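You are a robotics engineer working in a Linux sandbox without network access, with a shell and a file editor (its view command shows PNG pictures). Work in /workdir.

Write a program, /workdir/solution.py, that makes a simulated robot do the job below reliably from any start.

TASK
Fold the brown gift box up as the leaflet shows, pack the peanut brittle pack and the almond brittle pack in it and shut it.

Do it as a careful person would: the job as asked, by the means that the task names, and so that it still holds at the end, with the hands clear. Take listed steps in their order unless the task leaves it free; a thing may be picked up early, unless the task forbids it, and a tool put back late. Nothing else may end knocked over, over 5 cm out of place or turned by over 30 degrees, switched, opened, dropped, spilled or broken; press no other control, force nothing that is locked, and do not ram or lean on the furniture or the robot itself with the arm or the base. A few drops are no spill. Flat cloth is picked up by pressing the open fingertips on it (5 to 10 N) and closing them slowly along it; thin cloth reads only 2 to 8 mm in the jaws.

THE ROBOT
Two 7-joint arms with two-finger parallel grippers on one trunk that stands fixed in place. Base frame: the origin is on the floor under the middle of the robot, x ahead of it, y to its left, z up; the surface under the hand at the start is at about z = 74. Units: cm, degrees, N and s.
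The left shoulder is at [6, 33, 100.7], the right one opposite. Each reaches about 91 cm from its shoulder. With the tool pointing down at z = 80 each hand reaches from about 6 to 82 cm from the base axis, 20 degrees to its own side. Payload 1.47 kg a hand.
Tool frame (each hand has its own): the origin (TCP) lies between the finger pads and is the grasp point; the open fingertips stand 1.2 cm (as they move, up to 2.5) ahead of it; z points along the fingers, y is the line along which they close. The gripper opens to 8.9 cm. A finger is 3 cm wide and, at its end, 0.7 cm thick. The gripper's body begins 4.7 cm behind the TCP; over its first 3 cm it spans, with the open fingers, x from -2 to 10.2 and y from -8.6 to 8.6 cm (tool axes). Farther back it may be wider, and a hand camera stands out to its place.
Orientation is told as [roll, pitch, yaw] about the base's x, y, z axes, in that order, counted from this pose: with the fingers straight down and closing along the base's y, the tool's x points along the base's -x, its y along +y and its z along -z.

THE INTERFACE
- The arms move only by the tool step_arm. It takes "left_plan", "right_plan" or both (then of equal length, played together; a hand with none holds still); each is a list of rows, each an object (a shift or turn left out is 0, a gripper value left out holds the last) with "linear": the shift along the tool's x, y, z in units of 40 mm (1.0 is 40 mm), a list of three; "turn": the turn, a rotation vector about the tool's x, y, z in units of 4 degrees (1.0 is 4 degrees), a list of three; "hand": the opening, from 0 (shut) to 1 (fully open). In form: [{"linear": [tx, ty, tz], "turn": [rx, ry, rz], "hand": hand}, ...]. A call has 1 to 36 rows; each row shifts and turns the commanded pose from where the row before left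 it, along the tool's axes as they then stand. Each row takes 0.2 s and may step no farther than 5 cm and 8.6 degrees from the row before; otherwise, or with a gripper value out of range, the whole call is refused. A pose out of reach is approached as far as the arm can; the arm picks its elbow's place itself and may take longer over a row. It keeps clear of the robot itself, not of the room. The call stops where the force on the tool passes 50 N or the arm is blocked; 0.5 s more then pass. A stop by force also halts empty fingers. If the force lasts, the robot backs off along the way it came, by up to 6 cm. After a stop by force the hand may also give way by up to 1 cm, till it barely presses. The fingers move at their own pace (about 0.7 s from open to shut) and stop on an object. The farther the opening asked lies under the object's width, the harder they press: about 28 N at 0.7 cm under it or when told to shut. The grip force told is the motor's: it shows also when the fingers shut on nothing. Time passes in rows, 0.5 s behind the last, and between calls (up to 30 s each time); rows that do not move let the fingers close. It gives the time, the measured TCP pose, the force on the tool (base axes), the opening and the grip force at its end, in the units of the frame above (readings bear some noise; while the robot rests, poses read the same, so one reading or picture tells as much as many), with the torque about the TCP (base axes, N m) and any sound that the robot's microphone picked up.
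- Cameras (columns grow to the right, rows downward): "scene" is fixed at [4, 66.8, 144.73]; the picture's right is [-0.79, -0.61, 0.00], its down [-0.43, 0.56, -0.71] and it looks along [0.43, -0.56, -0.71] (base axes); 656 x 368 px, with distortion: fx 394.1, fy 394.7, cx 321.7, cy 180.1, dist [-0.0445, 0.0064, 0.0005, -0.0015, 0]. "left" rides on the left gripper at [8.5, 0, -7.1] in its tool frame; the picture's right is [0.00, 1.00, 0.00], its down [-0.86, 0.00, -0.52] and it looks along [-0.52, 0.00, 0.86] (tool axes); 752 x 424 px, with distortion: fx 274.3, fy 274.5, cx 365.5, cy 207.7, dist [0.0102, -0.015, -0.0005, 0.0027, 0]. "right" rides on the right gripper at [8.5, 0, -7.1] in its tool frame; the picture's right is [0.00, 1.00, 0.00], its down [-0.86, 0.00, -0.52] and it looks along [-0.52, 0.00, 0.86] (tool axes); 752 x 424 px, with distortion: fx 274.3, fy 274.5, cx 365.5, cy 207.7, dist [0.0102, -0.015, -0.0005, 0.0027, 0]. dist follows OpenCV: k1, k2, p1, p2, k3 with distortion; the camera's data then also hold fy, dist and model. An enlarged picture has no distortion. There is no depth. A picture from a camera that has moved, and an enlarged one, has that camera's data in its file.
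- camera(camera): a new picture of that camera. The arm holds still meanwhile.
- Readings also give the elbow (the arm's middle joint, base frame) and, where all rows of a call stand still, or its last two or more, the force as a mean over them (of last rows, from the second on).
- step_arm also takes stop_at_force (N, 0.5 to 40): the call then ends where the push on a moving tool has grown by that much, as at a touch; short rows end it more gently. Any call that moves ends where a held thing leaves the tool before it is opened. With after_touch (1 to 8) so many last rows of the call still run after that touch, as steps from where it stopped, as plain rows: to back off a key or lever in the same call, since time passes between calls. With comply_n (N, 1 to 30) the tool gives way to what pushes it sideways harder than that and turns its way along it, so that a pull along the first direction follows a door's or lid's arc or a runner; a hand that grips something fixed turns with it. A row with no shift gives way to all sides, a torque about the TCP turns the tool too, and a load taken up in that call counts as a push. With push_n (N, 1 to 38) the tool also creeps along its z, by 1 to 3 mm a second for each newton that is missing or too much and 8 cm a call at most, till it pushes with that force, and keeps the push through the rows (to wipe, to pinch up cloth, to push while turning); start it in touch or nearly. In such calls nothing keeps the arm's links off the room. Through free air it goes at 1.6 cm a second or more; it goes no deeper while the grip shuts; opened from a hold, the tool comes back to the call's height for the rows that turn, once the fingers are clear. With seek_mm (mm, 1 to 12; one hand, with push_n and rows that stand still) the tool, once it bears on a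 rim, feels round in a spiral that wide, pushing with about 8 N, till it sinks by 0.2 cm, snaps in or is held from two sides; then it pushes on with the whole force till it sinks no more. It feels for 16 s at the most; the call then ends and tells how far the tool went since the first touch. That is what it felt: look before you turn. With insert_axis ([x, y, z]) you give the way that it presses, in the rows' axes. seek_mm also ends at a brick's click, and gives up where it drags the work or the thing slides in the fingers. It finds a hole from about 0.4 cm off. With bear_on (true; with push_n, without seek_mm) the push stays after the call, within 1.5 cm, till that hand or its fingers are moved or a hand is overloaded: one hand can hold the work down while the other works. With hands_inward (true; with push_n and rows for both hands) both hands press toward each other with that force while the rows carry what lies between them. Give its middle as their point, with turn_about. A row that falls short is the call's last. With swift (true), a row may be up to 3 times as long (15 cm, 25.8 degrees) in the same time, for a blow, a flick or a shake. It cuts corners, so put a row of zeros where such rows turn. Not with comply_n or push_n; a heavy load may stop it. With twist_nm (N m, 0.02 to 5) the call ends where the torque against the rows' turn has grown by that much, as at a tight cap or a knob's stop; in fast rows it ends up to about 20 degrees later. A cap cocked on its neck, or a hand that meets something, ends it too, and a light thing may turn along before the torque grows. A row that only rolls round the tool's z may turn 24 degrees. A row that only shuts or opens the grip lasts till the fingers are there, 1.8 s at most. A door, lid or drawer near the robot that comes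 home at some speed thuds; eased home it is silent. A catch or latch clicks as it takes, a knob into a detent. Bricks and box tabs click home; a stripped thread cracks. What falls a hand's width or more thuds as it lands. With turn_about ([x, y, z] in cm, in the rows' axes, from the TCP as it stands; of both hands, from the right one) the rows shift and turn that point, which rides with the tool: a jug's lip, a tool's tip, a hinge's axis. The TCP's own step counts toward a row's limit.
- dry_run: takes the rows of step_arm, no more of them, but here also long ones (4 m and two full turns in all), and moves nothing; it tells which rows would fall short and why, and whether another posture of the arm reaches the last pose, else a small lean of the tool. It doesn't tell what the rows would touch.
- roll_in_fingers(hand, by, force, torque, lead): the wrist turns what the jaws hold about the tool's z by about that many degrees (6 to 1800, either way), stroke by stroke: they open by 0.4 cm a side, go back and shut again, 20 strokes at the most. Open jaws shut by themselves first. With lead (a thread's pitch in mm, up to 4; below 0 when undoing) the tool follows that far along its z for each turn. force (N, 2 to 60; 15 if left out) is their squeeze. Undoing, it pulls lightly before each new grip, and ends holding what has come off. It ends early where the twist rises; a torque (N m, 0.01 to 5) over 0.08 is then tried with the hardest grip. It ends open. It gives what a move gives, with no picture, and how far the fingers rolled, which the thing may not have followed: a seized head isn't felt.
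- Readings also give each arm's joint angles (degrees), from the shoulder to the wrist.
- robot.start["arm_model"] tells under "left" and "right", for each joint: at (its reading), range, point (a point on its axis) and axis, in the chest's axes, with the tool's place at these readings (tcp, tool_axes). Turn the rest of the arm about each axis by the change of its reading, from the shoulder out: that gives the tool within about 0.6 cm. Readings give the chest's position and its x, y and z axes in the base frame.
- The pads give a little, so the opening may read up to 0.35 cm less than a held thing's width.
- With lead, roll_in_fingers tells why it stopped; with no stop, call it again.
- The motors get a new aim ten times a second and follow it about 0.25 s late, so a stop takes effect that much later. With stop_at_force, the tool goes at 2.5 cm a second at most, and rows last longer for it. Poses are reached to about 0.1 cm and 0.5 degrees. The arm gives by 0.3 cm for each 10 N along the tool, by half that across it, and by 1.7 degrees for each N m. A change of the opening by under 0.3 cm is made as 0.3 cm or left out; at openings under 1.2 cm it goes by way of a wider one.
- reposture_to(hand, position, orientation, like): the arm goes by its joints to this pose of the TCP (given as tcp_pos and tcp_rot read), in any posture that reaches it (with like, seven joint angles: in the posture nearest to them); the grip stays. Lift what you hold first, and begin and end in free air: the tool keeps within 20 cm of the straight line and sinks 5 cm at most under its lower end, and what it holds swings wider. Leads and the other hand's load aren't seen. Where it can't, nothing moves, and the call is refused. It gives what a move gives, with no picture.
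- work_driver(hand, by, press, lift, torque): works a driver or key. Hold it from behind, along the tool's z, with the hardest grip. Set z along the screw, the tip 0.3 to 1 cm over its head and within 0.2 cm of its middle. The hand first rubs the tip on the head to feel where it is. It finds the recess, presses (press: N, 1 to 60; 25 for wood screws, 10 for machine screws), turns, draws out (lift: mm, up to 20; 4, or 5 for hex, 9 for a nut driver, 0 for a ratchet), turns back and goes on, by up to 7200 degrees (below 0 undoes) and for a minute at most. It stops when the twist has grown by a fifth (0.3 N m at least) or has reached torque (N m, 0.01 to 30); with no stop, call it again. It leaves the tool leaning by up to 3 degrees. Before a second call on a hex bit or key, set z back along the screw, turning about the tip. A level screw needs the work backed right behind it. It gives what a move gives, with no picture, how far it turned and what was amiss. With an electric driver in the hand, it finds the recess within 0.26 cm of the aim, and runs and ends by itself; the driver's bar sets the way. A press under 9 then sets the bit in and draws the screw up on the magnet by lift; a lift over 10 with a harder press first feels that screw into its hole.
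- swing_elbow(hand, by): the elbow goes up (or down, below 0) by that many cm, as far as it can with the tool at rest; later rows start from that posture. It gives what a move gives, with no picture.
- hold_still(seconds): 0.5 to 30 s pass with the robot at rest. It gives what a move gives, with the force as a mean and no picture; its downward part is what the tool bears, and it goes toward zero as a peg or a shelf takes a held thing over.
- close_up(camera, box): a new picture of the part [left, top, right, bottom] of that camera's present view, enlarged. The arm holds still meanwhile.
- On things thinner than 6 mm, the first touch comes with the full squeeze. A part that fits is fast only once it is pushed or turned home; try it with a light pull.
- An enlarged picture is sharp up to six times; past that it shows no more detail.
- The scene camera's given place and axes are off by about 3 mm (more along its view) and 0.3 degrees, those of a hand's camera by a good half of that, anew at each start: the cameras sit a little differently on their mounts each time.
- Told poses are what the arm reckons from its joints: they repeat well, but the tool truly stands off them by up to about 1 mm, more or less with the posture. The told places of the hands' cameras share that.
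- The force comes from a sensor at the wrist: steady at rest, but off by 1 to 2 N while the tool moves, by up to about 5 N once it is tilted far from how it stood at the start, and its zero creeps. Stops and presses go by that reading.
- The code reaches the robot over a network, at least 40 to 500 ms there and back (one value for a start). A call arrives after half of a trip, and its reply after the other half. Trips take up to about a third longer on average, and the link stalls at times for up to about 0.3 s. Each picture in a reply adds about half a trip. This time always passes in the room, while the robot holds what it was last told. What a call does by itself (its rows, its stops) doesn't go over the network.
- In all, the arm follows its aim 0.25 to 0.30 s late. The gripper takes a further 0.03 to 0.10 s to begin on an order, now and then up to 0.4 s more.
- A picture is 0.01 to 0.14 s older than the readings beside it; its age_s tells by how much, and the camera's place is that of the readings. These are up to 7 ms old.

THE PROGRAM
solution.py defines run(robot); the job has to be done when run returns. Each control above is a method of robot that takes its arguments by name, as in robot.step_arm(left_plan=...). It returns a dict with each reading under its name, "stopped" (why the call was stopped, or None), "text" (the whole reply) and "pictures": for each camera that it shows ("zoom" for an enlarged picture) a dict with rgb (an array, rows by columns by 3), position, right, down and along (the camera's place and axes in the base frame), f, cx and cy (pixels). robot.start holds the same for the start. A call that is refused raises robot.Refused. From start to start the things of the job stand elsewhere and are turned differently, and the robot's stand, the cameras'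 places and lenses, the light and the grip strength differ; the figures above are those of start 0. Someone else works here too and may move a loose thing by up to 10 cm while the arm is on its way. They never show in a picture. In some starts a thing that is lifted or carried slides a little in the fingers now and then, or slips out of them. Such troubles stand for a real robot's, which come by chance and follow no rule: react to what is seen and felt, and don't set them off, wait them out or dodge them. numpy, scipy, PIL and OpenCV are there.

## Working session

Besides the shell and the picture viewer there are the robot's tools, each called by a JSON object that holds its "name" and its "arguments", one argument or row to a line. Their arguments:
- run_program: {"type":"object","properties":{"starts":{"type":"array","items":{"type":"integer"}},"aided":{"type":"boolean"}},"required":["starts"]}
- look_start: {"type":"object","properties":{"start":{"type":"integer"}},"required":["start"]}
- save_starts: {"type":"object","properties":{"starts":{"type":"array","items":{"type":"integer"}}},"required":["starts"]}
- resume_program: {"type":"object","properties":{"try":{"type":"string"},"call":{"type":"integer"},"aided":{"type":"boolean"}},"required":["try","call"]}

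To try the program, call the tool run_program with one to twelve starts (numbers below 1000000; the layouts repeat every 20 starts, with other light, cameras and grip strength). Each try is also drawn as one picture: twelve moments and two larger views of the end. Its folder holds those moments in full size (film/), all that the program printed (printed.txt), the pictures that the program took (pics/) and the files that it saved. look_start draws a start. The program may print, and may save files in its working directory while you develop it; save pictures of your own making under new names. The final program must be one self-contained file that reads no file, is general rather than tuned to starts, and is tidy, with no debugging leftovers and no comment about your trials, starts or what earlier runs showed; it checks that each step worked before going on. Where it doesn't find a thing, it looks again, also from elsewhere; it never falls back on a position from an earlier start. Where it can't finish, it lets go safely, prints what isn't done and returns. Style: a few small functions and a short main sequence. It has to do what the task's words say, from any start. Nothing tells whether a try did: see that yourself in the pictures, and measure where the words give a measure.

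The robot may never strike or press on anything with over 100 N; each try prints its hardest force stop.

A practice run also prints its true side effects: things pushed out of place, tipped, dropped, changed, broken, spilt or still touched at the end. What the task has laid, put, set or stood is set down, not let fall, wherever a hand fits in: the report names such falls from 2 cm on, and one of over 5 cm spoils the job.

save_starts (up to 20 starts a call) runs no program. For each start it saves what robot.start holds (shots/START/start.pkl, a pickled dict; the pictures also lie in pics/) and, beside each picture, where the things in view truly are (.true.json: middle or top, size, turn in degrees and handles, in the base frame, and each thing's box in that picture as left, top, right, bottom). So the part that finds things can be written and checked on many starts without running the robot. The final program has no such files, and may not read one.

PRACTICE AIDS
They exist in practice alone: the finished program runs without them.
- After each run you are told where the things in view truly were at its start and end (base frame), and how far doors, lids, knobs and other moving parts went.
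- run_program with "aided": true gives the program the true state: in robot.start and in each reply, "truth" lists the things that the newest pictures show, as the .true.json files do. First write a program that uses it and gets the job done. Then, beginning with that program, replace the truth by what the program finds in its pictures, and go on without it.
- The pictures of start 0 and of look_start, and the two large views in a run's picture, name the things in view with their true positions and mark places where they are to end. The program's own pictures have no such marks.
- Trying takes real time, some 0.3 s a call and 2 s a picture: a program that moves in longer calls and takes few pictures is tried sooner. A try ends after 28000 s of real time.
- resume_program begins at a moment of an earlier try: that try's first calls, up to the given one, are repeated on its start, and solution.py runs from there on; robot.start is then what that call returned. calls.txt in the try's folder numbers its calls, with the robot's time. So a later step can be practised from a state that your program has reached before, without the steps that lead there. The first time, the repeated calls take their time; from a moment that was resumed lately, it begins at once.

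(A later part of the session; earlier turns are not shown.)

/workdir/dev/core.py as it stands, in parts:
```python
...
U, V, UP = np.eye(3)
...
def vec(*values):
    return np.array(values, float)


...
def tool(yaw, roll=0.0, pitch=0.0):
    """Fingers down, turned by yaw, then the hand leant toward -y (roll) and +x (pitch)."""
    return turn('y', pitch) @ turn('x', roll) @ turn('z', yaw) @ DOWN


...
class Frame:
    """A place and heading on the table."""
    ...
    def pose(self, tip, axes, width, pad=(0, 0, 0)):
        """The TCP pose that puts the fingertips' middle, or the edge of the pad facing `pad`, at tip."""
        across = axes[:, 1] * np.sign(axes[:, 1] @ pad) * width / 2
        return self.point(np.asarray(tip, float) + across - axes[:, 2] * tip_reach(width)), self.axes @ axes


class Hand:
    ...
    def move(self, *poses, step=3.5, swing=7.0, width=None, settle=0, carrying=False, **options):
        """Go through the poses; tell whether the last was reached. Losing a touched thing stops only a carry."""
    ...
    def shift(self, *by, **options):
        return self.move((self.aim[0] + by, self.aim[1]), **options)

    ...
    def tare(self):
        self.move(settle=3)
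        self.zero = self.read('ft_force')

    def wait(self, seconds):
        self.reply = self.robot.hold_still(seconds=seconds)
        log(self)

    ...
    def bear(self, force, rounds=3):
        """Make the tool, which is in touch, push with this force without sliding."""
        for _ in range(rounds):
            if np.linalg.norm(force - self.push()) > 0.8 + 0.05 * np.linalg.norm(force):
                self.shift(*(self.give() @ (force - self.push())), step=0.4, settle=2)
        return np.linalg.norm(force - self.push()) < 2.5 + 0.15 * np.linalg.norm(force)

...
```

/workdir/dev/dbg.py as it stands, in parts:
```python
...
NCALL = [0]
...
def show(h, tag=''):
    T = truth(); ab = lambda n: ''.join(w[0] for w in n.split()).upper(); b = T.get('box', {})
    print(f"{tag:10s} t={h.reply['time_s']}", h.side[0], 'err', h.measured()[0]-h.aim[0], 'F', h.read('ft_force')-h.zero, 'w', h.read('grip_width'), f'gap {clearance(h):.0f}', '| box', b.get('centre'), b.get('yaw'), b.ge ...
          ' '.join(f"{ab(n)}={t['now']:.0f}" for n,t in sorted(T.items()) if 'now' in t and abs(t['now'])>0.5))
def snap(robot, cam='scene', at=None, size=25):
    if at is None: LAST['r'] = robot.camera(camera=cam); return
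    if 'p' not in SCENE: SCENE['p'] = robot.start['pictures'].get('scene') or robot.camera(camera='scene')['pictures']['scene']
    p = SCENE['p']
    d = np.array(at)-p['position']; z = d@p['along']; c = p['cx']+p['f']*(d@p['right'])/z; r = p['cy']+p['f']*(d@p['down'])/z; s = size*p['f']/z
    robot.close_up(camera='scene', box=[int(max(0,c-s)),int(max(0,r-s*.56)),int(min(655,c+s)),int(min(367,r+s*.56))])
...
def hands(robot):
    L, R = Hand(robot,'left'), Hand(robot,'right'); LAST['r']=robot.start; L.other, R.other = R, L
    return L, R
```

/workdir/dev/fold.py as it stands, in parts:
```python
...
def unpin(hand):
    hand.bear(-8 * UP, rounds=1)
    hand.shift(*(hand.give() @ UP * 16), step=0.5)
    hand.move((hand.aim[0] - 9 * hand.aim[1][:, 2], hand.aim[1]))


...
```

{"name": "resume_program", "arguments": {
  "try": "runs/037_start4",
  "call": 108,
  "aided": true
}}

```text
start 4: the program ran to its end; ended at 250 s after 41 calls; force stops 0; side effects: gift box is still touched; gift box roll is still touched; gift box inner is still touched; picture: runs/038_start4/film.png
truly, at the start (base frame, cm): brown gift box middle [48.0, 19.1, 74.1], turned 3.0 degrees; peanut brittle pack middle [43.7, -24.6, 75.7], turned 22.0 degrees; brown gift box inside top [48.0, 19.2, 74.3], turned 3.0 degrees; almond brittle pack middle [52.4, -21.2, 75.7], turned 22.0 degrees; brittle board middle [48.1, -22.9, 74.4], turned 22.0 degrees; brown gift box left side middle [37.1, 18.5, 74.1], turned to 0.0 degrees (shut 90.0, open 0.0); brown gift box front wall middle [48.5, 9.2, 74.1], turned to -0.0 degrees (shut 90.0, open 0.0); brown gift box left front ear middle [37.6, 8.4, 74.1], turned to -0.0 degrees (shut 90.0, open 0.0); brown gift box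 wall top middle [48.6, 6.6, 74.1], turned to -0.0 degrees (shut 90.0, open 0.0); brown gift box back wall middle [47.5, 29.0, 74.1], turned to -0.0 degrees (shut 90.0, open 0.0); brown gift box left back ear middle [36.6, 28.4, 74.1], turned to 0.0 degrees (shut 90.0, open 0.0); brown gift box inner wall middle [48.8, 4.0, 74.1], turned to 0.0 degrees (shut 90.0, open 0.0); brown gift box right side middle [58.9, 19.6, 74.1], turned to 0.0 degrees (shut 90.0, open 0.0); brown gift box right front ear middle [59.4, 9.5, 74.1], turned to -0.0 degrees (shut 90.0, open 0.0); brown gift box right back ear middle [58.4, 29.5, 74.1], turned to 0.0 degrees (shut 90.0, open 0.0); brown gift box lid middle [47.0, 38.4, 74.1], turned to 0.0 degrees (shut 90.0, open 0.0)
truly, at the end (base frame, cm): brown gift box middle [47.9, 19.2, 74.1], turned 3.0 degrees; peanut brittle pack middle [43.7, -24.6, 75.7], turned 22.0 degrees; brown gift box inside top [47.9, 19.4, 74.3], turned 3.0 degrees; brown gift box wall top middle [48.2, 12.0, 78.7], turned to 85.2 degrees (shut 90.0, open 0.0); brown gift box inner wall middle [48.1, 14.5, 78.5], turned to 9.6 degrees (shut 90.0, open 0.0); brown gift box right front ear middle [54.1, 12.6, 76.5], turned to 99.0 degrees (shut 90.0, open 0.0); brown gift box front wall middle [48.3, 11.6, 76.4], turned to 90.9 degrees (shut 90.0, open 0.0); brown gift box back wall middle [47.4, 29.1, 74.2], turned to 0.0 degrees (shut 90.0, open 0.0); brown gift box left back ear middle [41.4, 26.3, 76.4], turned to 89.6 degrees (shut 90.0, open 0.0); brown gift box right back ear middle [53.7, 26.8, 76.4], turned to 89.6 degrees (shut 90.0, open 0.0); brown gift box right side middle [56.6, 19.6, 76.4], turned to 89.0 degrees (shut 90.0, open 0.0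); brown gift box left side middle [39.2, 18.8, 76.4], turned to 89.0 degrees (shut 90.0, open 0.0); brown gift box left front ear middle [42.4, 12.1, 76.5], turned to 98.8 degrees (shut 90.0, open 0.0); brown gift box lid middle [47.0, 38.5, 74.2], turned to -0.0 degrees (shut 90.0, open 0.0); brown gift box left lid wing middle [37.1, 38.4, 74.2], turned to 0.0 degrees (shut 90.0, open 0.0); brown gift box right lid wing middle [56.9, 39.3, 74.2], turned to 0.0 degrees (shut 90.0, open 0.0)
truly, parts that move: brown gift box left side turns from 90 (shut) to 0 (open) degrees: 0 at the start, 0 to 92 on the way, 89 at the end; brown gift box front wall turns from 90 (shut) to 0 (open) degrees: -0 at the start, -0 to 92 on the way, 90.9 at the end; brown gift box left front ear turns from 90 (shut) to 0 (open) degrees: -0 at the start, -6.7 to 155.6 on the way, 98.8 at the end; brown gift box wall top turns from 90 (shut) to 0 (open) degrees: -0 at the start, -0 to 85.2 on the way, 85.2 at the end; brown gift box back wall turns from 90 (shut) to 0 (open) degrees: -0 at the start, -0 to -0 on the way, 0 at the end; brown gift box left back ear turns from 90 (shut) to 0 (open) degrees: 0 at the start, -6.7 to 156.9 on the way, 89.6 at the end; brown gift box inner wall turns from 90 (shut) to 0 (open) degrees: 0 at the start, 0 to 25.9 on the way, 9.6 at the end; brown gift box right side turns from 90 (shut) to 0 (open) degrees: 0 at the start, 0 to 92 on the way, 89 at the end
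.  -13.7  -0.1] w 8.91 gap 8 | box [47.9, 19.2, 74.1] 3.0 0 LBE=90 LFE=89 LS=84 RBE=90 RFE=89 RS=82
   edge off [ 0.07 -0.18 -0.05]
flick      t=214.1 r err [ 0.49 -0.8   0.25] F [  2.  -13.    6.3] w 8.91 gap 7 | box [47.9, 19.3, 74.1] 3.0 0 IW=26 LBE=90 LFE=89 LS=84 RBE=90 RFE=89 RS=82 WT=18
off        t=215.2 r err [-0.02  0.03  0.15] F [ 0.  -0.2 -0.4] w 8.88 gap 10 | box [47.9, 19.3, 74.1] 3.0 0 IW=7 LBE=90 LFE=89 LS=84 RBE=90 RFE=89 RS=82 WT=2
raised     t=222.4 r err [ 0.03 -0.02  0.11] F [-0.8 -3.5  0.5] w 4.51 gap 6 | box [47.9, 19.2, 74.1] 3.0 0 FW=91 IW=12 LBE=90 LFE=92 LS=84 RBE=90 RFE=91 RS=82 WT=9
front      t=225.7 r err [0.02 0.12 0.17] F [-0.2  0.1 -0.3] w 4.43 gap 12 | box [47.9, 19.2, 74.1] 3.0 0 FW=47 IW=9 LBE=90 LFE=89 LS=84 RBE=90 RFE=89 RS=82 WT=5
CALL [24]
3.0,7.5    t=235.2 r err [0.01 0.12 0.1 ] F [ 0.1 -0.5  0.1] w 0.0 gap 14 | box [47.9, 19.2, 74.1] 3.0 0 FW=67 IW=10 LBE=90 LFE=89 LS=84 RBE=90 RFE=89 RS=82 WT=5
-0.5,8.3   t=236.6 r err [0.   0.07 0.03] F [ 0.  -1.3 -0.1] w 0.0 gap 10 | box [47.9, 19.2, 74.1] 3.0 0 FW=89 IW=11 LBE=90 LFE=89 LS=84 RBE=90 RFE=89 RS=82 WT=7
-2.2,7.6   t=237.6 r err [0.08 0.04 0.15] F [ 0.3 -3.3  1.7] w 0.0 gap 9 | box [47.9, 19.2, 74.1] 3.0 0 FW=92 IW=22 LBE=90 LFE=108 LS=84 RBE=90 RFE=104 RS=82 WT=17
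-2.8,6.4   t=238.6 r err [0.06 0.28 0.48] F [ 0.3 -0.4  4.6] w 0.0 gap 8 | box [47.9, 19.2, 74.1] 3.0 0 FW=92 IW=24 LBE=90 LFE=108 LS=84 RBE=90 RFE=103 RS=82 WT=33
-2.6,5.5   t=239.3 r err [0.   0.4  0.61] F [0.3 0.9 5.3] w 0.0 gap 8 | box [47.9, 19.2, 74.1] 3.0 0 FW=91 IW=24 LBE=90 LFE=100 LS=84 RBE=90 RFE=97 RS=82 WT=46
-2.4,5.0   t=240.1 r err [-0.01  0.45  0.62] F [0.6 1.5 5.3] w 0.0 gap 8 | box [47.9, 19.2, 74.1] 3.0 0 FW=89 IW=25 LBE=90 LFE=94 LS=84 RBE=90 RFE=95 RS=82 WT=56
bear       t=243.0 r err [0.28 0.42 1.07] F [2.9 1.6 9. ] w 0.0 gap 7 | box [47.9, 19.2, 74.1] 3.0 0 FW=89 IW=24 LBE=90 LFE=96 LS=85 RBE=90 RFE=96 RS=85 WT=67
[ 3.94 -6.2   5.07]
bear       t=245.6 r err [0.45 0.46 1.62] F [ 0.7 -1.2 17.7] w 0.0 gap 7 | box [47.9, 19.2, 74.1] 3.0 0 FW=91 IW=16 LBE=90 LFE=98 LS=86 RBE=90 RFE=99 RS=86 WT=73
[ 3.94 -5.99  4.95]
bear       t=247.0 r err [0.58 0.58 2.13] F [ 0.6 -1.6 23.5] w 0.0 gap 7 | box [47.9, 19.2, 74.1] 3.0 0 FW=91 IW=14 LBE=90 LFE=99 LS=87 RBE=90 RFE=99 RS=87 WT=75
[ 3.93 -5.99  4.93]
bear       t=249.5 r err [0.69 0.71 2.71] F [-0.8 -1.8 29.7] w 0.0 gap 7 | box [47.9, 19.2, 74.1] 3.0 0 FW=91 IW=10 LBE=90 LFE=99 LS=89 RBE=90 RFE=99 RS=89 WT=85
[ 3.92 -5.95  4.82]
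CALL [40]
```

```bash
cd /workdir; cat > dev/e2.py <<'EOF'
def run(robot):
    L, R = hands(robot)
    box = Frame(47.9,19.2,3.0)
    show(R,'start')
    R.bear(-30*UP+box.axes@V*1.5); show(R,'bear')
    unpin(L); show(L,'unpin')
    axes = tool(270,-20)
    f = vec(0,np.cos(np.radians(20)),-np.sin(np.radians(20)))
    at = lambda x, z: box.pose(vec(-4.5, -7.65-x, z)+1.5*f, axes, 0)
    L.move(at(-7,9), width=0); show(L,'above')
    L.move(at(-3.9,6)); L.tare()
    for a in (0,20,40,55,70,80,87,92):
        p = (-0.9-3.1*np.cos(np.radians(a)), 4.7-3.0*np.sin(np.radians(a)))
        L.move(at(*p), step=1); show(L,'%.1f,%.1f'%p)
    L.bear(-8*box.axes@V); show(L,'bear'); print(L.reply['text'])
    L.move(at(-2.5,1.8),at(-6,9)); show(L,'off')
    show(R,'R')
    R.shift(0,0,3,step=0.5); R.shift(0,0,5); show(R,'up')
    snap(robot,'left')
    print('CALL', NCALL)
EOF
cat dev/core.py dev/dbg.py dev/fold.py dev/e2.py > solution.py; tail -3 runs/038_start4/calls.txt
```

```text
147 248.3 s step_arm
148 249.5 s step_arm
149 249.6 s camera
```

{"name": "resume_program", "arguments": {
  "try": "runs/038_start4",
  "call": 148,
  "aided": true
}}

```text
start 4: the program ran to its end; ended at 274 s after 22 calls; force stops 0; side effects: none; picture: runs/039_start4/film.png
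truly, at the start (base frame, cm): brown gift box middle [48.0, 19.1, 74.1], turned 3.0 degrees; peanut brittle pack middle [43.7, -24.6, 75.7], turned 22.0 degrees; brown gift box inside top [48.0, 19.2, 74.3], turned 3.0 degrees; almond brittle pack middle [52.4, -21.2, 75.7], turned 22.0 degrees; brittle board middle [48.1, -22.9, 74.4], turned 22.0 degrees; brown gift box left side middle [37.1, 18.5, 74.1], turned to 0.0 degrees (shut 90.0, open 0.0); brown gift box front wall middle [48.5, 9.2, 74.1], turned to -0.0 degrees (shut 90.0, open 0.0); brown gift box left front ear middle [37.6, 8.4, 74.1], turned to -0.0 degrees (shut 90.0, open 0.0); brown gift box wall top middle [48.6, 6.6, 74.1], turned to -0.0 degrees (shut 90.0, open 0.0); brown gift box back wall middle [47.5, 29.0, 74.1], turned to -0.0 degrees (shut 90.0, open 0.0); brown gift box left back ear middle [36.6, 28.4, 74.1], turned to 0.0 degrees (shut 90.0, open 0.0); brown gift box inner wall middle [48.8, 4.0, 74.1], turned to 0.0 degrees (shut 90.0, open 0.0); brown gift box right side middle [58.9, 19.6, 74.1], turned to 0.0 degrees (shut 90.0, open 0.0); brown gift box right front ear middle [59.4, 9.5, 74.1], turned to -0.0 degrees (shut 90.0, open 0.0); brown gift box right back ear middle [58.4, 29.5, 74.1], turned to 0.0 degrees (shut 90.0, open 0.0); brown gift box lid middle [47.0, 38.4, 74.1], turned to 0.0 degrees (shut 90.0, open 0.0)
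truly, at the end (base frame, cm): brown gift box middle [48.0, 16.1, 74.2], turned 7.0 degrees; brown gift box inside top [48.0, 16.2, 74.3], turned 7.0 degrees; brown gift box left back ear middle [40.8, 22.6, 76.6], turned to 89.3 degrees (shut 90.0, open 0.0); brown gift box left side middle [39.2, 15.0, 76.4], turned to 84.1 degrees (shut 90.0, open 0.0); brown gift box inner wall middle [49.1, 7.1, 80.2], turned to 20.0 degrees (shut 90.0, open 0.0); brown gift box back wall middle [46.9, 25.9, 74.1], turned to -0.0 degrees (shut 90.0, open 0.0); brown gift box right front ear middle [55.0, 9.4, 76.8], turned to 87.4 degrees (shut 90.0, open 0.0); brown gift box right back ear middle [53.6, 24.1, 76.7], turned to 89.4 degrees (shut 90.0, open 0.0); brown gift box wall top middle [49.2, 5.8, 78.0], turned to 52.8 degrees (shut 90.0, open 0.0); brown gift box left front ear middle [42.9, 8.0, 76.7], turned to 87.9 degrees (shut 90.0, open 0.0); brown gift box right side middle [56.9, 17.1, 76.4], turned to 82.1 degrees (shut 90.0, open 0.0); brown gift box front wall middle [49.1, 7.1, 75.9], turned to 52.0 degrees (shut 90.0, open 0.0); brown gift box lid middle [45.8, 35.3, 74.1], turned to -0.0 degrees (shut 90.0, open 0.0); brown gift box left lid wing middle [35.9, 34.4, 74.2], turned to 0.0 degrees (shut 90.0, open 0.0); brown gift box right lid wing middle [55.6, 36.7, 74.2], turned to 0.0 degrees (shut 90.0, open 0.0); brown gift box lid flap middle [44.7, 44.2, 74.2], turned to 0.0 degrees (shut 90.0, open 0.0)
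truly, parts that move: brown gift box left side turns from 90 (shut) to 0 (open) degrees: 0 at the start, 0 to 90.1 on the way, 84.1 at the end; brown gift box front wall turns from 90 (shut) to 0 (open) degrees: -0 at the start, -0 to 92 on the way, 52 at the end; brown gift box left front ear turns from 90 (shut) to 0 (open) degrees: -0 at the start, -0 to 107.7 on the way, 87.9 at the end; brown gift box wall top turns from 90 (shut) to 0 (open) degrees: -0 at the start, -0 to 96.8 on the way, 52.8 at the end; brown gift box back wall turns from 90 (shut) to 0 (open) degrees: -0 at the start, -0 to -0 on the way, -0 at the end; brown gift box left back ear turns from 90 (shut) to 0 (open) degrees: 0 at the start, 0 to 89.6 on the way, 89.3 at the end; brown gift box inner wall turns from 90 (shut) to 0 (open) degrees: 0 at the start, 0 to 42.3 on the way, 20 at the end; brown gift box right side turns from 90 (shut) to 0 (open) degrees: 0 at the start, 0 to 90.1 on the way, 82.1 at the end
FE=92 RS=89 WT=92
-3.3,2.8   t=261.2 l err [-0.05  0.09  0.03] F [-1.3  1.9  4.7] w 0.0 gap -2 | box [47.9, 19.3, 74.1] 3.0 0 FW=88 IW=30 LBE=90 LFE=91 LS=90 RBE=90 RFE=91 RS=90 WT=96
-2.7,2.2   t=262.0 l err [-0.05  0.08  0.  ] F [-0.2  2.4  4.5] w 0.0 gap -2 | box [47.9, 19.1, 74.1] 3.0 0 FW=88 IW=42 LBE=90 LFE=90 LS=90 RBE=90 RFE=90 RS=90 WT=97
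-2.0,1.9   t=262.8 l err [-0.13  0.   -0.25] F [ 0.2 -0.1  0.1] w 0.0 gap -3 | box [48.0, 16.1, 74.1] 7.0 0 FW=79 IW=26 LBE=89 LFE=89 LS=87 RBE=89 RFE=89 RS=87 WT=78
-1.4,1.7   t=263.6 l err [-0.08 -0.   -0.18] F [-0.1  0.1  0.2] w 0.0 gap -3 | box [48.0, 16.1, 74.1] 7.0 0 FW=79 IW=26 LBE=89 LFE=89 LS=87 RBE=89 RFE=89 RS=87 WT=78
-1.1,1.7   t=264.4 l err [-0.05 -0.06 -0.15] F [-0.1 -0.2  0. ] w 0.0 gap -3 | box [48.0, 16.1, 74.1] 7.0 0 FW=79 IW=26 LBE=89 LFE=89 LS=87 RBE=89 RFE=89 RS=87 WT=78
-0.8,1.7   t=265.2 l err [-0.1  -0.01 -0.16] F [-0.1  0.1  0.2] w 0.0 gap -3 | box [48.0, 16.1, 74.1] 7.0 0 FW=79 IW=26 LBE=89 LFE=89 LS=87 RBE=89 RFE=89 RS=87 WT=78
bear       t=269.1 l err [-0.08  0.17 -0.2 ] F [-0.2  4.3 -1.8] w 0.0 gap -3 | box [48.1, 16.0, 74.1] 7.0 0 FW=77 IW=28 LBE=89 LFE=88 LS=87 RBE=89 RFE=88 RS=87 WT=78
time_s: 269.1
left_tcp_pos: [43.41, 13.21, 77.52]
left_tcp_rot: [-0.1, -20.7, -86.4]
left_ft_force: [-0.3, 4.7, -2.1]
left_mean force: [-0.33, 5.04, -1.61]
left_wrist_torque: [-0.48, 0.03, 0.22]
left_grip_width: 0.0
left_grip_force: 22.3
left_joint angles: [22.6, 10.4, 1.9, 143.1, 48.5, 24.1, 73.7]
left_elbow: [15.6, 28.8, 128.59]
right_tcp_pos: [52.32, 13.34, 81.29]
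right_tcp_rot: [-1.5, -0.9, 93.4]
right_ft_force: [-0.3, -4.0, 2.6]
right_mean force: [-0.27, -4.04, 2.31]
right_wrist_torque: [0.15, 0.05, 0.17]
right_grip_width: 0.0
right_grip_force: 22.8
right_joint angles: [47.7, 44.5, -3.6, 78.6, 2.7, 55.2, 130.3]
right_elbow: [22.6, -15.31, 117.89]
left joints allow a turn about the tool's z of: [330.0, -100.0]
chest position: [0.01, -0.0, 100.7]
chest axes: [[1.0, 0.0, 0.0], [0.0, 1.0, 0.0], [0.0, 0.0, 1.0]]
off        t=270.7 l err [-0.09  0.02 -0.2 ] F [ 0.  -0.4  0. ] w 0.0 gap 3 | box [48.0, 16.1, 74.1] 7.0 0 FW=77 IW=29 LBE=89 LFE=88 LS=87 RBE=89 RFE=88 RS=87 WT=78
R          t=251.6 r err [0. 0. 0.] F [-0.5 -1.2  2.6] w 0.0 gap 7 | box [48.0, 16.1, 74.1] 7.0 0 FW=77 IW=29 LBE=89 LFE=88 LS=87 RBE=89 RFE=88 RS=87 WT=78
up         t=273.7 r err [ 0.   -0.07 -0.22] F [ 0.   0.3 -0.5] w 0.0 gap 2 | box [48.0, 16.1, 74.2] 7.0 0 FW=52 IW=20 LBE=89 LFE=88 LS=84 RBE=89 RFE=87 RS=82 WT=53
CALL [21]
```

```bash
cd /workdir; head -12 runs/039_start4/printed.txt | cut -c1-220; ls runs/039_start4/film
```

```text
start      t=249.5 r err [0. 0. 0.] F [-0.9 -1.7 29.2] w 0.0 gap 7 | box [47.9, 19.2, 74.1] 3.0 0 FW=91 IW=10 LBE=90 LFE=99 LS=89 RBE=90 RFE=99 RS=89 WT=85
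bear       t=249.5 r err [0. 0. 0.] F [-0.9 -1.7 29.2] w 0.0 gap 7 | box [47.9, 19.2, 74.1] 3.0 0 FW=91 IW=10 LBE=90 LFE=99 LS=89 RBE=90 RFE=99 RS=89 WT=85
   !! 251.6 left stopped in row 5 (left hand): the held thing left the tool; the commanded pose is now the measured one ['stopped in row 5 (left hand): the held thing left the tool; the commanded pose is now the measured
unpin      t=254.9 l err [-0.1  -0.01 -0.15] F [-0.3  0.3 -0.5] w 5.89 gap 9 | box [47.9, 19.3, 74.1] 3.0 0 FW=91 IW=14 LBE=90 LFE=95 LS=87 RBE=90 RFE=96 RS=87 WT=74
above      t=256.1 l err [-0.11 -0.04 -0.22] F [ 0.   0.4 -0.3] w 0.0 gap 3 | box [47.9, 19.3, 74.1] 3.0 0 FW=91 IW=14 LBE=90 LFE=95 LS=87 RBE=90 RFE=96 RS=87 WT=74
-4.0,4.7   t=259.3 l err [-0.08 -0.08 -0.09] F [ 0.1 -0.5  1.7] w 0.0 gap -1 | box [47.9, 19.3, 74.1] 3.0 0 FW=90 IW=19 LBE=90 LFE=95 LS=88 RBE=90 RFE=96 RS=88 WT=80
-3.8,3.7   t=260.3 l err [-0.08 -0.03 -0.07] F [-0.5 -0.4  3. ] w 0.0 gap -1 | box [47.9, 19.3, 74.1] 3.0 0 FW=89 IW=20 LBE=90 LFE=92 LS=89 RBE=90 RFE=92 RS=89 WT=92
-3.3,2.8   t=261.2 l err [-0.05  0.09  0.03] F [-1.3  1.9  4.7] w 0.0 gap -2 | box [47.9, 19.3, 74.1] 3.0 0 FW=88 IW=30 LBE=90 LFE=91 LS=90 RBE=90 RFE=91 RS=90 WT=96
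-2.7,2.2   t=262.0 l err [-0.05  0.08  0.  ] F [-0.2  2.4  4.5] w 0.0 gap -2 | box [47.9, 19.1, 74.1] 3.0 0 FW=88 IW=42 LBE=90 LFE=90 LS=90 RBE=90 RFE=90 RS=90 WT=97
-2.0,1.9   t=262.8 l err [-0.13  0.   -0.25] F [ 0.2 -0.1  0.1] w 0.0 gap -3 | box [48.0, 16.1, 74.1] 7.0 0 FW=79 IW=26 LBE=89 LFE=89 LS=87 RBE=89 RFE=89 RS=87 WT=78
-1.4,1.7   t=263.6 l err [-0.08 -0.   -0.18] F [-0.1  0.1  0.2] w 0.0 gap -3 | box [48.0, 16.1, 74.1] 7.0 0 FW=79 IW=26 LBE=89 LFE=89 LS=87 RBE=89 RFE=89 RS=87 WT=78
-1.1,1.7   t=264.4 l err [-0.05 -0.06 -0.15] F [-0.1 -0.2  0. ] w 0.0 gap -3 | box [48.0, 16.1, 74.1] 7.0 0 FW=79 IW=26 LBE=89 LFE=89 LS=87 RBE=89 RFE=89 RS=87 WT=78
00_189s.png
01_199s.png
02_199s.png
03_211s.png
04_222s.png
05_222s.png
06_235s.png
07_235s.png
08_248s.png
09_262s.png
10_262s.png
11_274s.png
```

View /workdir/runs/039_start4/film.png

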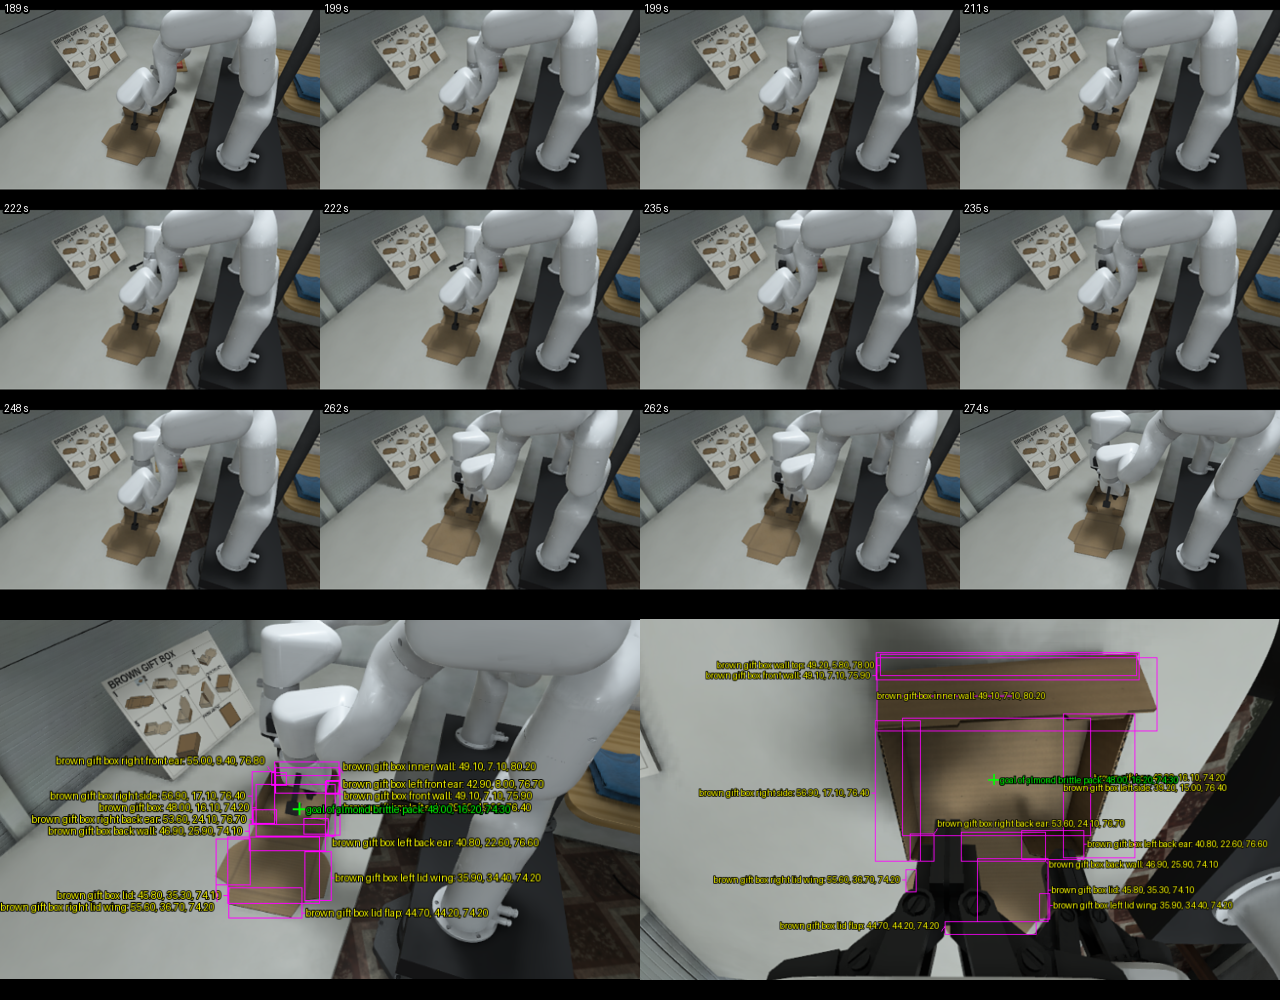

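```bash
cd /workdir; cat > dev/e2.py <<'EOF'
def run(robot):
    L, R = hands(robot)
    box = Frame(47.9,19.2,3.0)
    show(L,'start')
    at = lambda x, z: box.pose((0, -7.65-x+1.5, z), tool(90), 0)
    R.move(at(10.5,12), width=0)
    R.move(at(10.5,6.5)); R.tare()
    path = [(6,7.5),(2.5,8.3),(0.8,7.6),(0,6.4),(-1.5,5.6),(-3.5,4.9)]
    path += [(-0.9-3.1*np.cos(np.radians(a)), 4.7-3.0*np.sin(np.radians(a))) for a in (15,30,45,60,70,80,87,93,100)]
    for p in path:
        R.move(at(*p), step=1); show(R,'%.1f,%.1f'%p)
    R.bear(-8*box.axes@V); show(R,'bear')
    R.wait(2)
    R.move(at(-2.5,1.8),at(-2.5,9)); show(R,'off')
    snap(robot,'left')
    print('CALL', NCALL)
EOF
cat dev/core.py dev/dbg.py dev/fold.py dev/e2.py > solution.py
```

```text
(no output)
```

{"name": "resume_program", "arguments": {
  "try": "runs/038_start4",
  "call": 132,
  "aided": true
}}

```text
start 4: the program ran to its end; ended at 253 s after 22 calls; force stops 0; side effects: gift box is still touched; picture: runs/040_start4/film.png
truly, at the start (base frame, cm): brown gift box middle [48.0, 19.1, 74.1], turned 3.0 degrees; peanut brittle pack middle [43.7, -24.6, 75.7], turned 22.0 degrees; brown gift box inside top [48.0, 19.2, 74.3], turned 3.0 degrees; almond brittle pack middle [52.4, -21.2, 75.7], turned 22.0 degrees; brittle board middle [48.1, -22.9, 74.4], turned 22.0 degrees; brown gift box left side middle [37.1, 18.5, 74.1], turned to 0.0 degrees (shut 90.0, open 0.0); brown gift box front wall middle [48.5, 9.2, 74.1], turned to -0.0 degrees (shut 90.0, open 0.0); brown gift box left front ear middle [37.6, 8.4, 74.1], turned to -0.0 degrees (shut 90.0, open 0.0); brown gift box wall top middle [48.6, 6.6, 74.1], turned to -0.0 degrees (shut 90.0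, open 0.0); brown gift box back wall middle [47.5, 29.0, 74.1], turned to -0.0 degrees (shut 90.0, open 0.0); brown gift box left back ear middle [36.6, 28.4, 74.1], turned to 0.0 degrees (shut 90.0, open 0.0); brown gift box inner wall middle [48.8, 4.0, 74.1], turned to 0.0 degrees (shut 90.0, open 0.0); brown gift box right side middle [58.9, 19.6, 74.1], turned to 0.0 degrees (shut 90.0, open 0.0); brown gift box right front ear middle [59.4, 9.5, 74.1], turned to -0.0 degrees (shut 90.0, open 0.0); brown gift box right back ear middle [58.4, 29.5, 74.1], turned to 0.0 degrees (shut 90.0, open 0.0); brown gift box lid middle [47.0, 38.4, 74.1], turned to 0.0 degrees (shut 90.0, open 0.0)
truly, at the end (base frame, cm): brown gift box middle [47.9, 19.2, 74.1], turned 3.0 degrees; peanut brittle pack middle [43.7, -24.6, 75.7], turned 22.0 degrees; brown gift box inside top [47.9, 19.4, 74.3], turned 3.0 degrees; brown gift box back wall middle [47.4, 29.1, 74.1], turned to 0.0 degrees (shut 90.0, open 0.0); brown gift box left back ear middle [41.2, 26.2, 76.6], turned to 89.6 degrees (shut 90.0, open 0.0); brown gift box right back ear middle [54.0, 26.8, 76.7], turned to 89.6 degrees (shut 90.0, open 0.0); brown gift box inner wall middle [48.3, 10.7, 79.4], turned to 66.2 degrees (shut 90.0, open 0.0); brown gift box left side middle [39.0, 18.8, 76.4], turned to 84.1 degrees (shut 90.0, open 0.0); brown gift box right side middle [56.9, 19.6, 76.4], turned to 82.1 degrees (shut 90.0, open 0.0); brown gift box wall top middle [48.4, 8.8, 78.1], turned to 33.3 degrees (shut 90.0, open 0.0); brown gift box front wall middle [48.3, 10.2, 76.0], turned to 52.5 degrees (shut 90.0, open 0.0); brown gift box left front ear middle [42.2, 11.5, 76.7], turned to 87.6 degrees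 (shut 90.0, open 0.0); brown gift box right front ear middle [54.4, 12.0, 76.8], turned to 87.4 degrees (shut 90.0, open 0.0); brown gift box lid middle [47.0, 38.5, 74.2], turned to -0.0 degrees (shut 90.0, open 0.0); brown gift box left lid wing middle [37.1, 38.3, 74.2], turned to 0.0 degrees (shut 90.0, open 0.0); brown gift box right lid wing middle [56.9, 39.3, 74.2], turned to 0.0 degrees (shut 90.0, open 0.0)
truly, parts that move: brown gift box left side turns from 90 (shut) to 0 (open) degrees: 0 at the start, 0 to 88 on the way, 84.1 at the end; brown gift box front wall turns from 90 (shut) to 0 (open) degrees: -0 at the start, -0 to 92.2 on the way, 52.5 at the end; brown gift box left front ear turns from 90 (shut) to 0 (open) degrees: -0 at the start, -0 to 110.5 on the way, 87.6 at the end; brown gift box wall top turns from 90 (shut) to 0 (open) degrees: -0 at the start, -0 to 65.4 on the way, 33.3 at the end; brown gift box back wall turns from 90 (shut) to 0 (open) degrees: -0 at the start, -0 to -0 on the way, 0 at the end; brown gift box left back ear turns from 90 (shut) to 0 (open) degrees: 0 at the start, 0 to 89.6 on the way, 89.6 at the end; brown gift box inner wall turns from 90 (shut) to 0 (open) degrees: 0 at the start, 0 to 116.5 on the way, 66.2 at the end; brown gift box right side turns from 90 (shut) to 0 (open) degrees: 0 at the start, 0 to 88 on the way, 82.1 at the end
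RFE=89 RS=82 WT=6
0.8,7.6    t=237.7 r err [ 0.05 -0.17  0.06] F [ 0.4 -3.1  3. ] w 0.0 gap 8 | box [47.9, 19.2, 74.1] 3.0 0 FW=92 IW=21 LBE=90 LFE=103 LS=84 RBE=90 RFE=100 RS=82 WT=16
0.0,6.4    t=238.7 r err [0.04 0.09 0.28] F [ 0.5 -1.3  4.5] w 0.0 gap 7 | box [47.9, 19.2, 74.1] 3.0 0 FW=92 IW=24 LBE=90 LFE=107 LS=84 RBE=90 RFE=103 RS=82 WT=36
-1.5,5.6   t=239.7 r err [ 0.06 -0.11  0.16] F [ 0.2 -2.9  3.7] w 0.0 gap 6 | box [47.9, 19.2, 74.1] 3.0 0 FW=92 IW=24 LBE=90 LFE=110 LS=83 RBE=90 RFE=105 RS=82 WT=55
-3.5,4.9   t=240.8 r err [ 0.08 -0.05  0.27] F [ 0.4 -2.5  4.5] w 0.0 gap 4 | box [47.9, 19.2, 74.1] 3.0 0 FW=92 IW=30 LBE=90 LFE=109 LS=83 RBE=90 RFE=107 RS=83 WT=57
-3.9,3.9   t=241.8 r err [0.16 0.02 1.04] F [-0.7 -5.6 13.7] w 0.0 gap 3 | box [47.9, 19.2, 74.1] 3.0 0 FW=92 IW=36 LBE=90 LFE=109 LS=84 RBE=90 RFE=107 RS=84 WT=56
-3.6,3.2   t=242.6 r err [0.18 0.26 1.52] F [-2.9 -5.4 20.1] w 0.0 gap 4 | box [47.9, 19.2, 74.1] 3.0 0 FW=92 IW=47 LBE=90 LFE=108 LS=84 RBE=90 RFE=106 RS=84 WT=49
-3.1,2.6   t=243.4 r err [0.15 0.61 1.93] F [-3.3 -1.5 24.3] w 0.0 gap 4 | box [47.9, 19.2, 74.1] 3.0 0 FW=92 IW=60 LBE=90 LFE=106 LS=84 RBE=90 RFE=105 RS=84 WT=42
-2.5,2.1   t=244.2 r err [-0.16  0.11 -0.05] F [1.1 2.  0.6] w 0.0 gap 4 | box [47.9, 19.2, 74.1] 3.0 0 FW=87 IW=82 LBE=90 LFE=89 LS=87 RBE=90 RFE=89 RS=87 WT=65
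-2.0,1.9   t=245.0 r err [-0.19  0.41  0.12] F [0.  4.1 0.5] w 0.0 gap 4 | box [47.9, 19.2, 74.1] 3.0 0 FW=88 IW=89 LBE=90 LFE=89 LS=87 RBE=90 RFE=89 RS=87 WT=62
-1.4,1.7   t=245.8 r err [-0.21  0.41  0.04] F [ 0.   4.4 -0.4] w 0.0 gap 5 | box [47.9, 19.2, 74.1] 3.0 0 FW=88 IW=99 LBE=90 LFE=89 LS=87 RBE=90 RFE=89 RS=87 WT=62
-1.1,1.7   t=246.5 r err [-0.23  0.45  0.08] F [-0.4  4.7  0.1] w 0.0 gap 5 | box [47.9, 19.2, 74.1] 3.0 0 FW=89 IW=104 LBE=90 LFE=90 LS=87 RBE=90 RFE=90 RS=87 WT=62
-0.7,1.7   t=247.3 r err [-0.26  0.49  0.05] F [ 0.4  6.1 -1.3] w 0.0 gap 6 | box [47.9, 19.2, 74.1] 3.0 0 FW=89 IW=108 LBE=90 LFE=90 LS=87 RBE=90 RFE=90 RS=87 WT=62
-0.4,1.7   t=248.1 r err [-0.29  0.43 -0.04] F [ 0.   5.2 -1.8] w 0.0 gap 6 | box [47.9, 19.2, 74.1] 3.0 0 FW=90 IW=116 LBE=90 LFE=90 LS=88 RBE=90 RFE=90 RS=88 WT=63
bear       t=249.3 r err [-0.36  0.67  0.18] F [-0.9  7.6  0.1] w 0.0 gap 6 | box [47.9, 19.2, 74.1] 3.0 0 FW=90 IW=116 LBE=90 LFE=90 LS=88 RBE=90 RFE=90 RS=88 WT=63
off        t=253.2 r err [-0.07 -0.06 -0.12] F [0.1 0.2 0.1] w 0.0 gap 5 | box [47.9, 19.2, 74.1] 3.0 0 FW=52 IW=66 LBE=90 LFE=88 LS=84 RBE=90 RFE=87 RS=82 WT=33
CALL [21]
```

```bash
cd /workdir; cat > dev/p.sh <<'EOF'
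#!/bin/bash
# print the last run's log, compactly
d=$(ls -d /workdir/runs/* | tail -${2:-1} | head -1)
sed -E 's/ err \[[^]]*\]//; s/  +/ /g' $d/printed.txt | cut -c1-${W:-190} | tail -${1:-40}
tail -1 $d/calls.txt
EOF
chmod +x dev/p.sh; dev/p.sh
```

```text
start t=228.3 l F [-0.8 0.1 26.3] w 6.21 gap 13 | box [47.9, 19.2, 74.1] 3.0 0 FW=47 IW=9 LBE=90 LFE=89 LS=84 RBE=90 RFE=89 RS=82 WT=5
6.0,7.5 t=235.3 r F [-0.1 -0.6 -0.1] w 0.0 gap 13 | box [47.9, 19.2, 74.1] 3.0 0 FW=65 IW=9 LBE=90 LFE=89 LS=84 RBE=90 RFE=89 RS=82 WT=5
2.5,8.3 t=236.7 r F [ 0.3 -1.1 0.2] w 0.0 gap 10 | box [47.9, 19.2, 74.1] 3.0 0 FW=87 IW=10 LBE=90 LFE=89 LS=84 RBE=90 RFE=89 RS=82 WT=6
0.8,7.6 t=237.7 r F [ 0.4 -3.1 3. ] w 0.0 gap 8 | box [47.9, 19.2, 74.1] 3.0 0 FW=92 IW=21 LBE=90 LFE=103 LS=84 RBE=90 RFE=100 RS=82 WT=16
0.0,6.4 t=238.7 r F [ 0.5 -1.3 4.5] w 0.0 gap 7 | box [47.9, 19.2, 74.1] 3.0 0 FW=92 IW=24 LBE=90 LFE=107 LS=84 RBE=90 RFE=103 RS=82 WT=36
-1.5,5.6 t=239.7 r F [ 0.2 -2.9 3.7] w 0.0 gap 6 | box [47.9, 19.2, 74.1] 3.0 0 FW=92 IW=24 LBE=90 LFE=110 LS=83 RBE=90 RFE=105 RS=82 WT=55
-3.5,4.9 t=240.8 r F [ 0.4 -2.5 4.5] w 0.0 gap 4 | box [47.9, 19.2, 74.1] 3.0 0 FW=92 IW=30 LBE=90 LFE=109 LS=83 RBE=90 RFE=107 RS=83 WT=57
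-3.9,3.9 t=241.8 r F [-0.7 -5.6 13.7] w 0.0 gap 3 | box [47.9, 19.2, 74.1] 3.0 0 FW=92 IW=36 LBE=90 LFE=109 LS=84 RBE=90 RFE=107 RS=84 WT=56
-3.6,3.2 t=242.6 r F [-2.9 -5.4 20.1] w 0.0 gap 4 | box [47.9, 19.2, 74.1] 3.0 0 FW=92 IW=47 LBE=90 LFE=108 LS=84 RBE=90 RFE=106 RS=84 WT=49
-3.1,2.6 t=243.4 r F [-3.3 -1.5 24.3] w 0.0 gap 4 | box [47.9, 19.2, 74.1] 3.0 0 FW=92 IW=60 LBE=90 LFE=106 LS=84 RBE=90 RFE=105 RS=84 WT=42
-2.5,2.1 t=244.2 r F [1.1 2. 0.6] w 0.0 gap 4 | box [47.9, 19.2, 74.1] 3.0 0 FW=87 IW=82 LBE=90 LFE=89 LS=87 RBE=90 RFE=89 RS=87 WT=65
-2.0,1.9 t=245.0 r F [0. 4.1 0.5] w 0.0 gap 4 | box [47.9, 19.2, 74.1] 3.0 0 FW=88 IW=89 LBE=90 LFE=89 LS=87 RBE=90 RFE=89 RS=87 WT=62
-1.4,1.7 t=245.8 r F [ 0. 4.4 -0.4] w 0.0 gap 5 | box [47.9, 19.2, 74.1] 3.0 0 FW=88 IW=99 LBE=90 LFE=89 LS=87 RBE=90 RFE=89 RS=87 WT=62
-1.1,1.7 t=246.5 r F [-0.4 4.7 0.1] w 0.0 gap 5 | box [47.9, 19.2, 74.1] 3.0 0 FW=89 IW=104 LBE=90 LFE=90 LS=87 RBE=90 RFE=90 RS=87 WT=62
-0.7,1.7 t=247.3 r F [ 0.4 6.1 -1.3] w 0.0 gap 6 | box [47.9, 19.2, 74.1] 3.0 0 FW=89 IW=108 LBE=90 LFE=90 LS=87 RBE=90 RFE=90 RS=87 WT=62
-0.4,1.7 t=248.1 r F [ 0. 5.2 -1.8] w 0.0 gap 6 | box [47.9, 19.2, 74.1] 3.0 0 FW=90 IW=116 LBE=90 LFE=90 LS=88 RBE=90 RFE=90 RS=88 WT=63
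bear t=249.3 r F [-0.9 7.6 0.1] w 0.0 gap 6 | box [47.9, 19.2, 74.1] 3.0 0 FW=90 IW=116 LBE=90 LFE=90 LS=88 RBE=90 RFE=90 RS=88 WT=63
off t=253.2 r F [0.1 0.2 0.1] w 0.0 gap 5 | box [47.9, 19.2, 74.1] 3.0 0 FW=52 IW=66 LBE=90 LFE=88 LS=84 RBE=90 RFE=87 RS=82 WT=33
CALL [21]
154 253.3 s camera
```

```bash
cd /workdir; cat > dev/e2.py <<'EOF'
def run(robot):
    L, R = hands(robot)
    box = Frame(47.9,19.2,3.0)
    show(L,'start')
    at = lambda x, z, u=0: box.pose((u, -7.65-x+1.5, z), tool(90), 0)
    R.move(at(0,5.0,4), at(0,5.6,4), step=0.5); show(R,'relax')
    path = [(-2,6.3),(-3.6,6.4),(-3.8,5.5),(-3.7,4.6),(-3.5,3.8),(-3.2,3.0),(-2.7,2.4),(-2.1,1.8),(-1.6,1.3),(-1.2,0.9),(-0.8,0.7),(-0.4,0.7)]
    for p in path:
        R.move(at(*p), step=1); show(R,'%.1f,%.1f'%p)
    R.wait(2)
    R.move(at(-2.5,1.8),at(-2.5,9)); show(R,'off')
    snap(robot,'left')
    print('CALL', NCALL)
EOF
cat dev/core.py dev/dbg.py dev/fold.py dev/e2.py > solution.py
```

```text
(no output)
```

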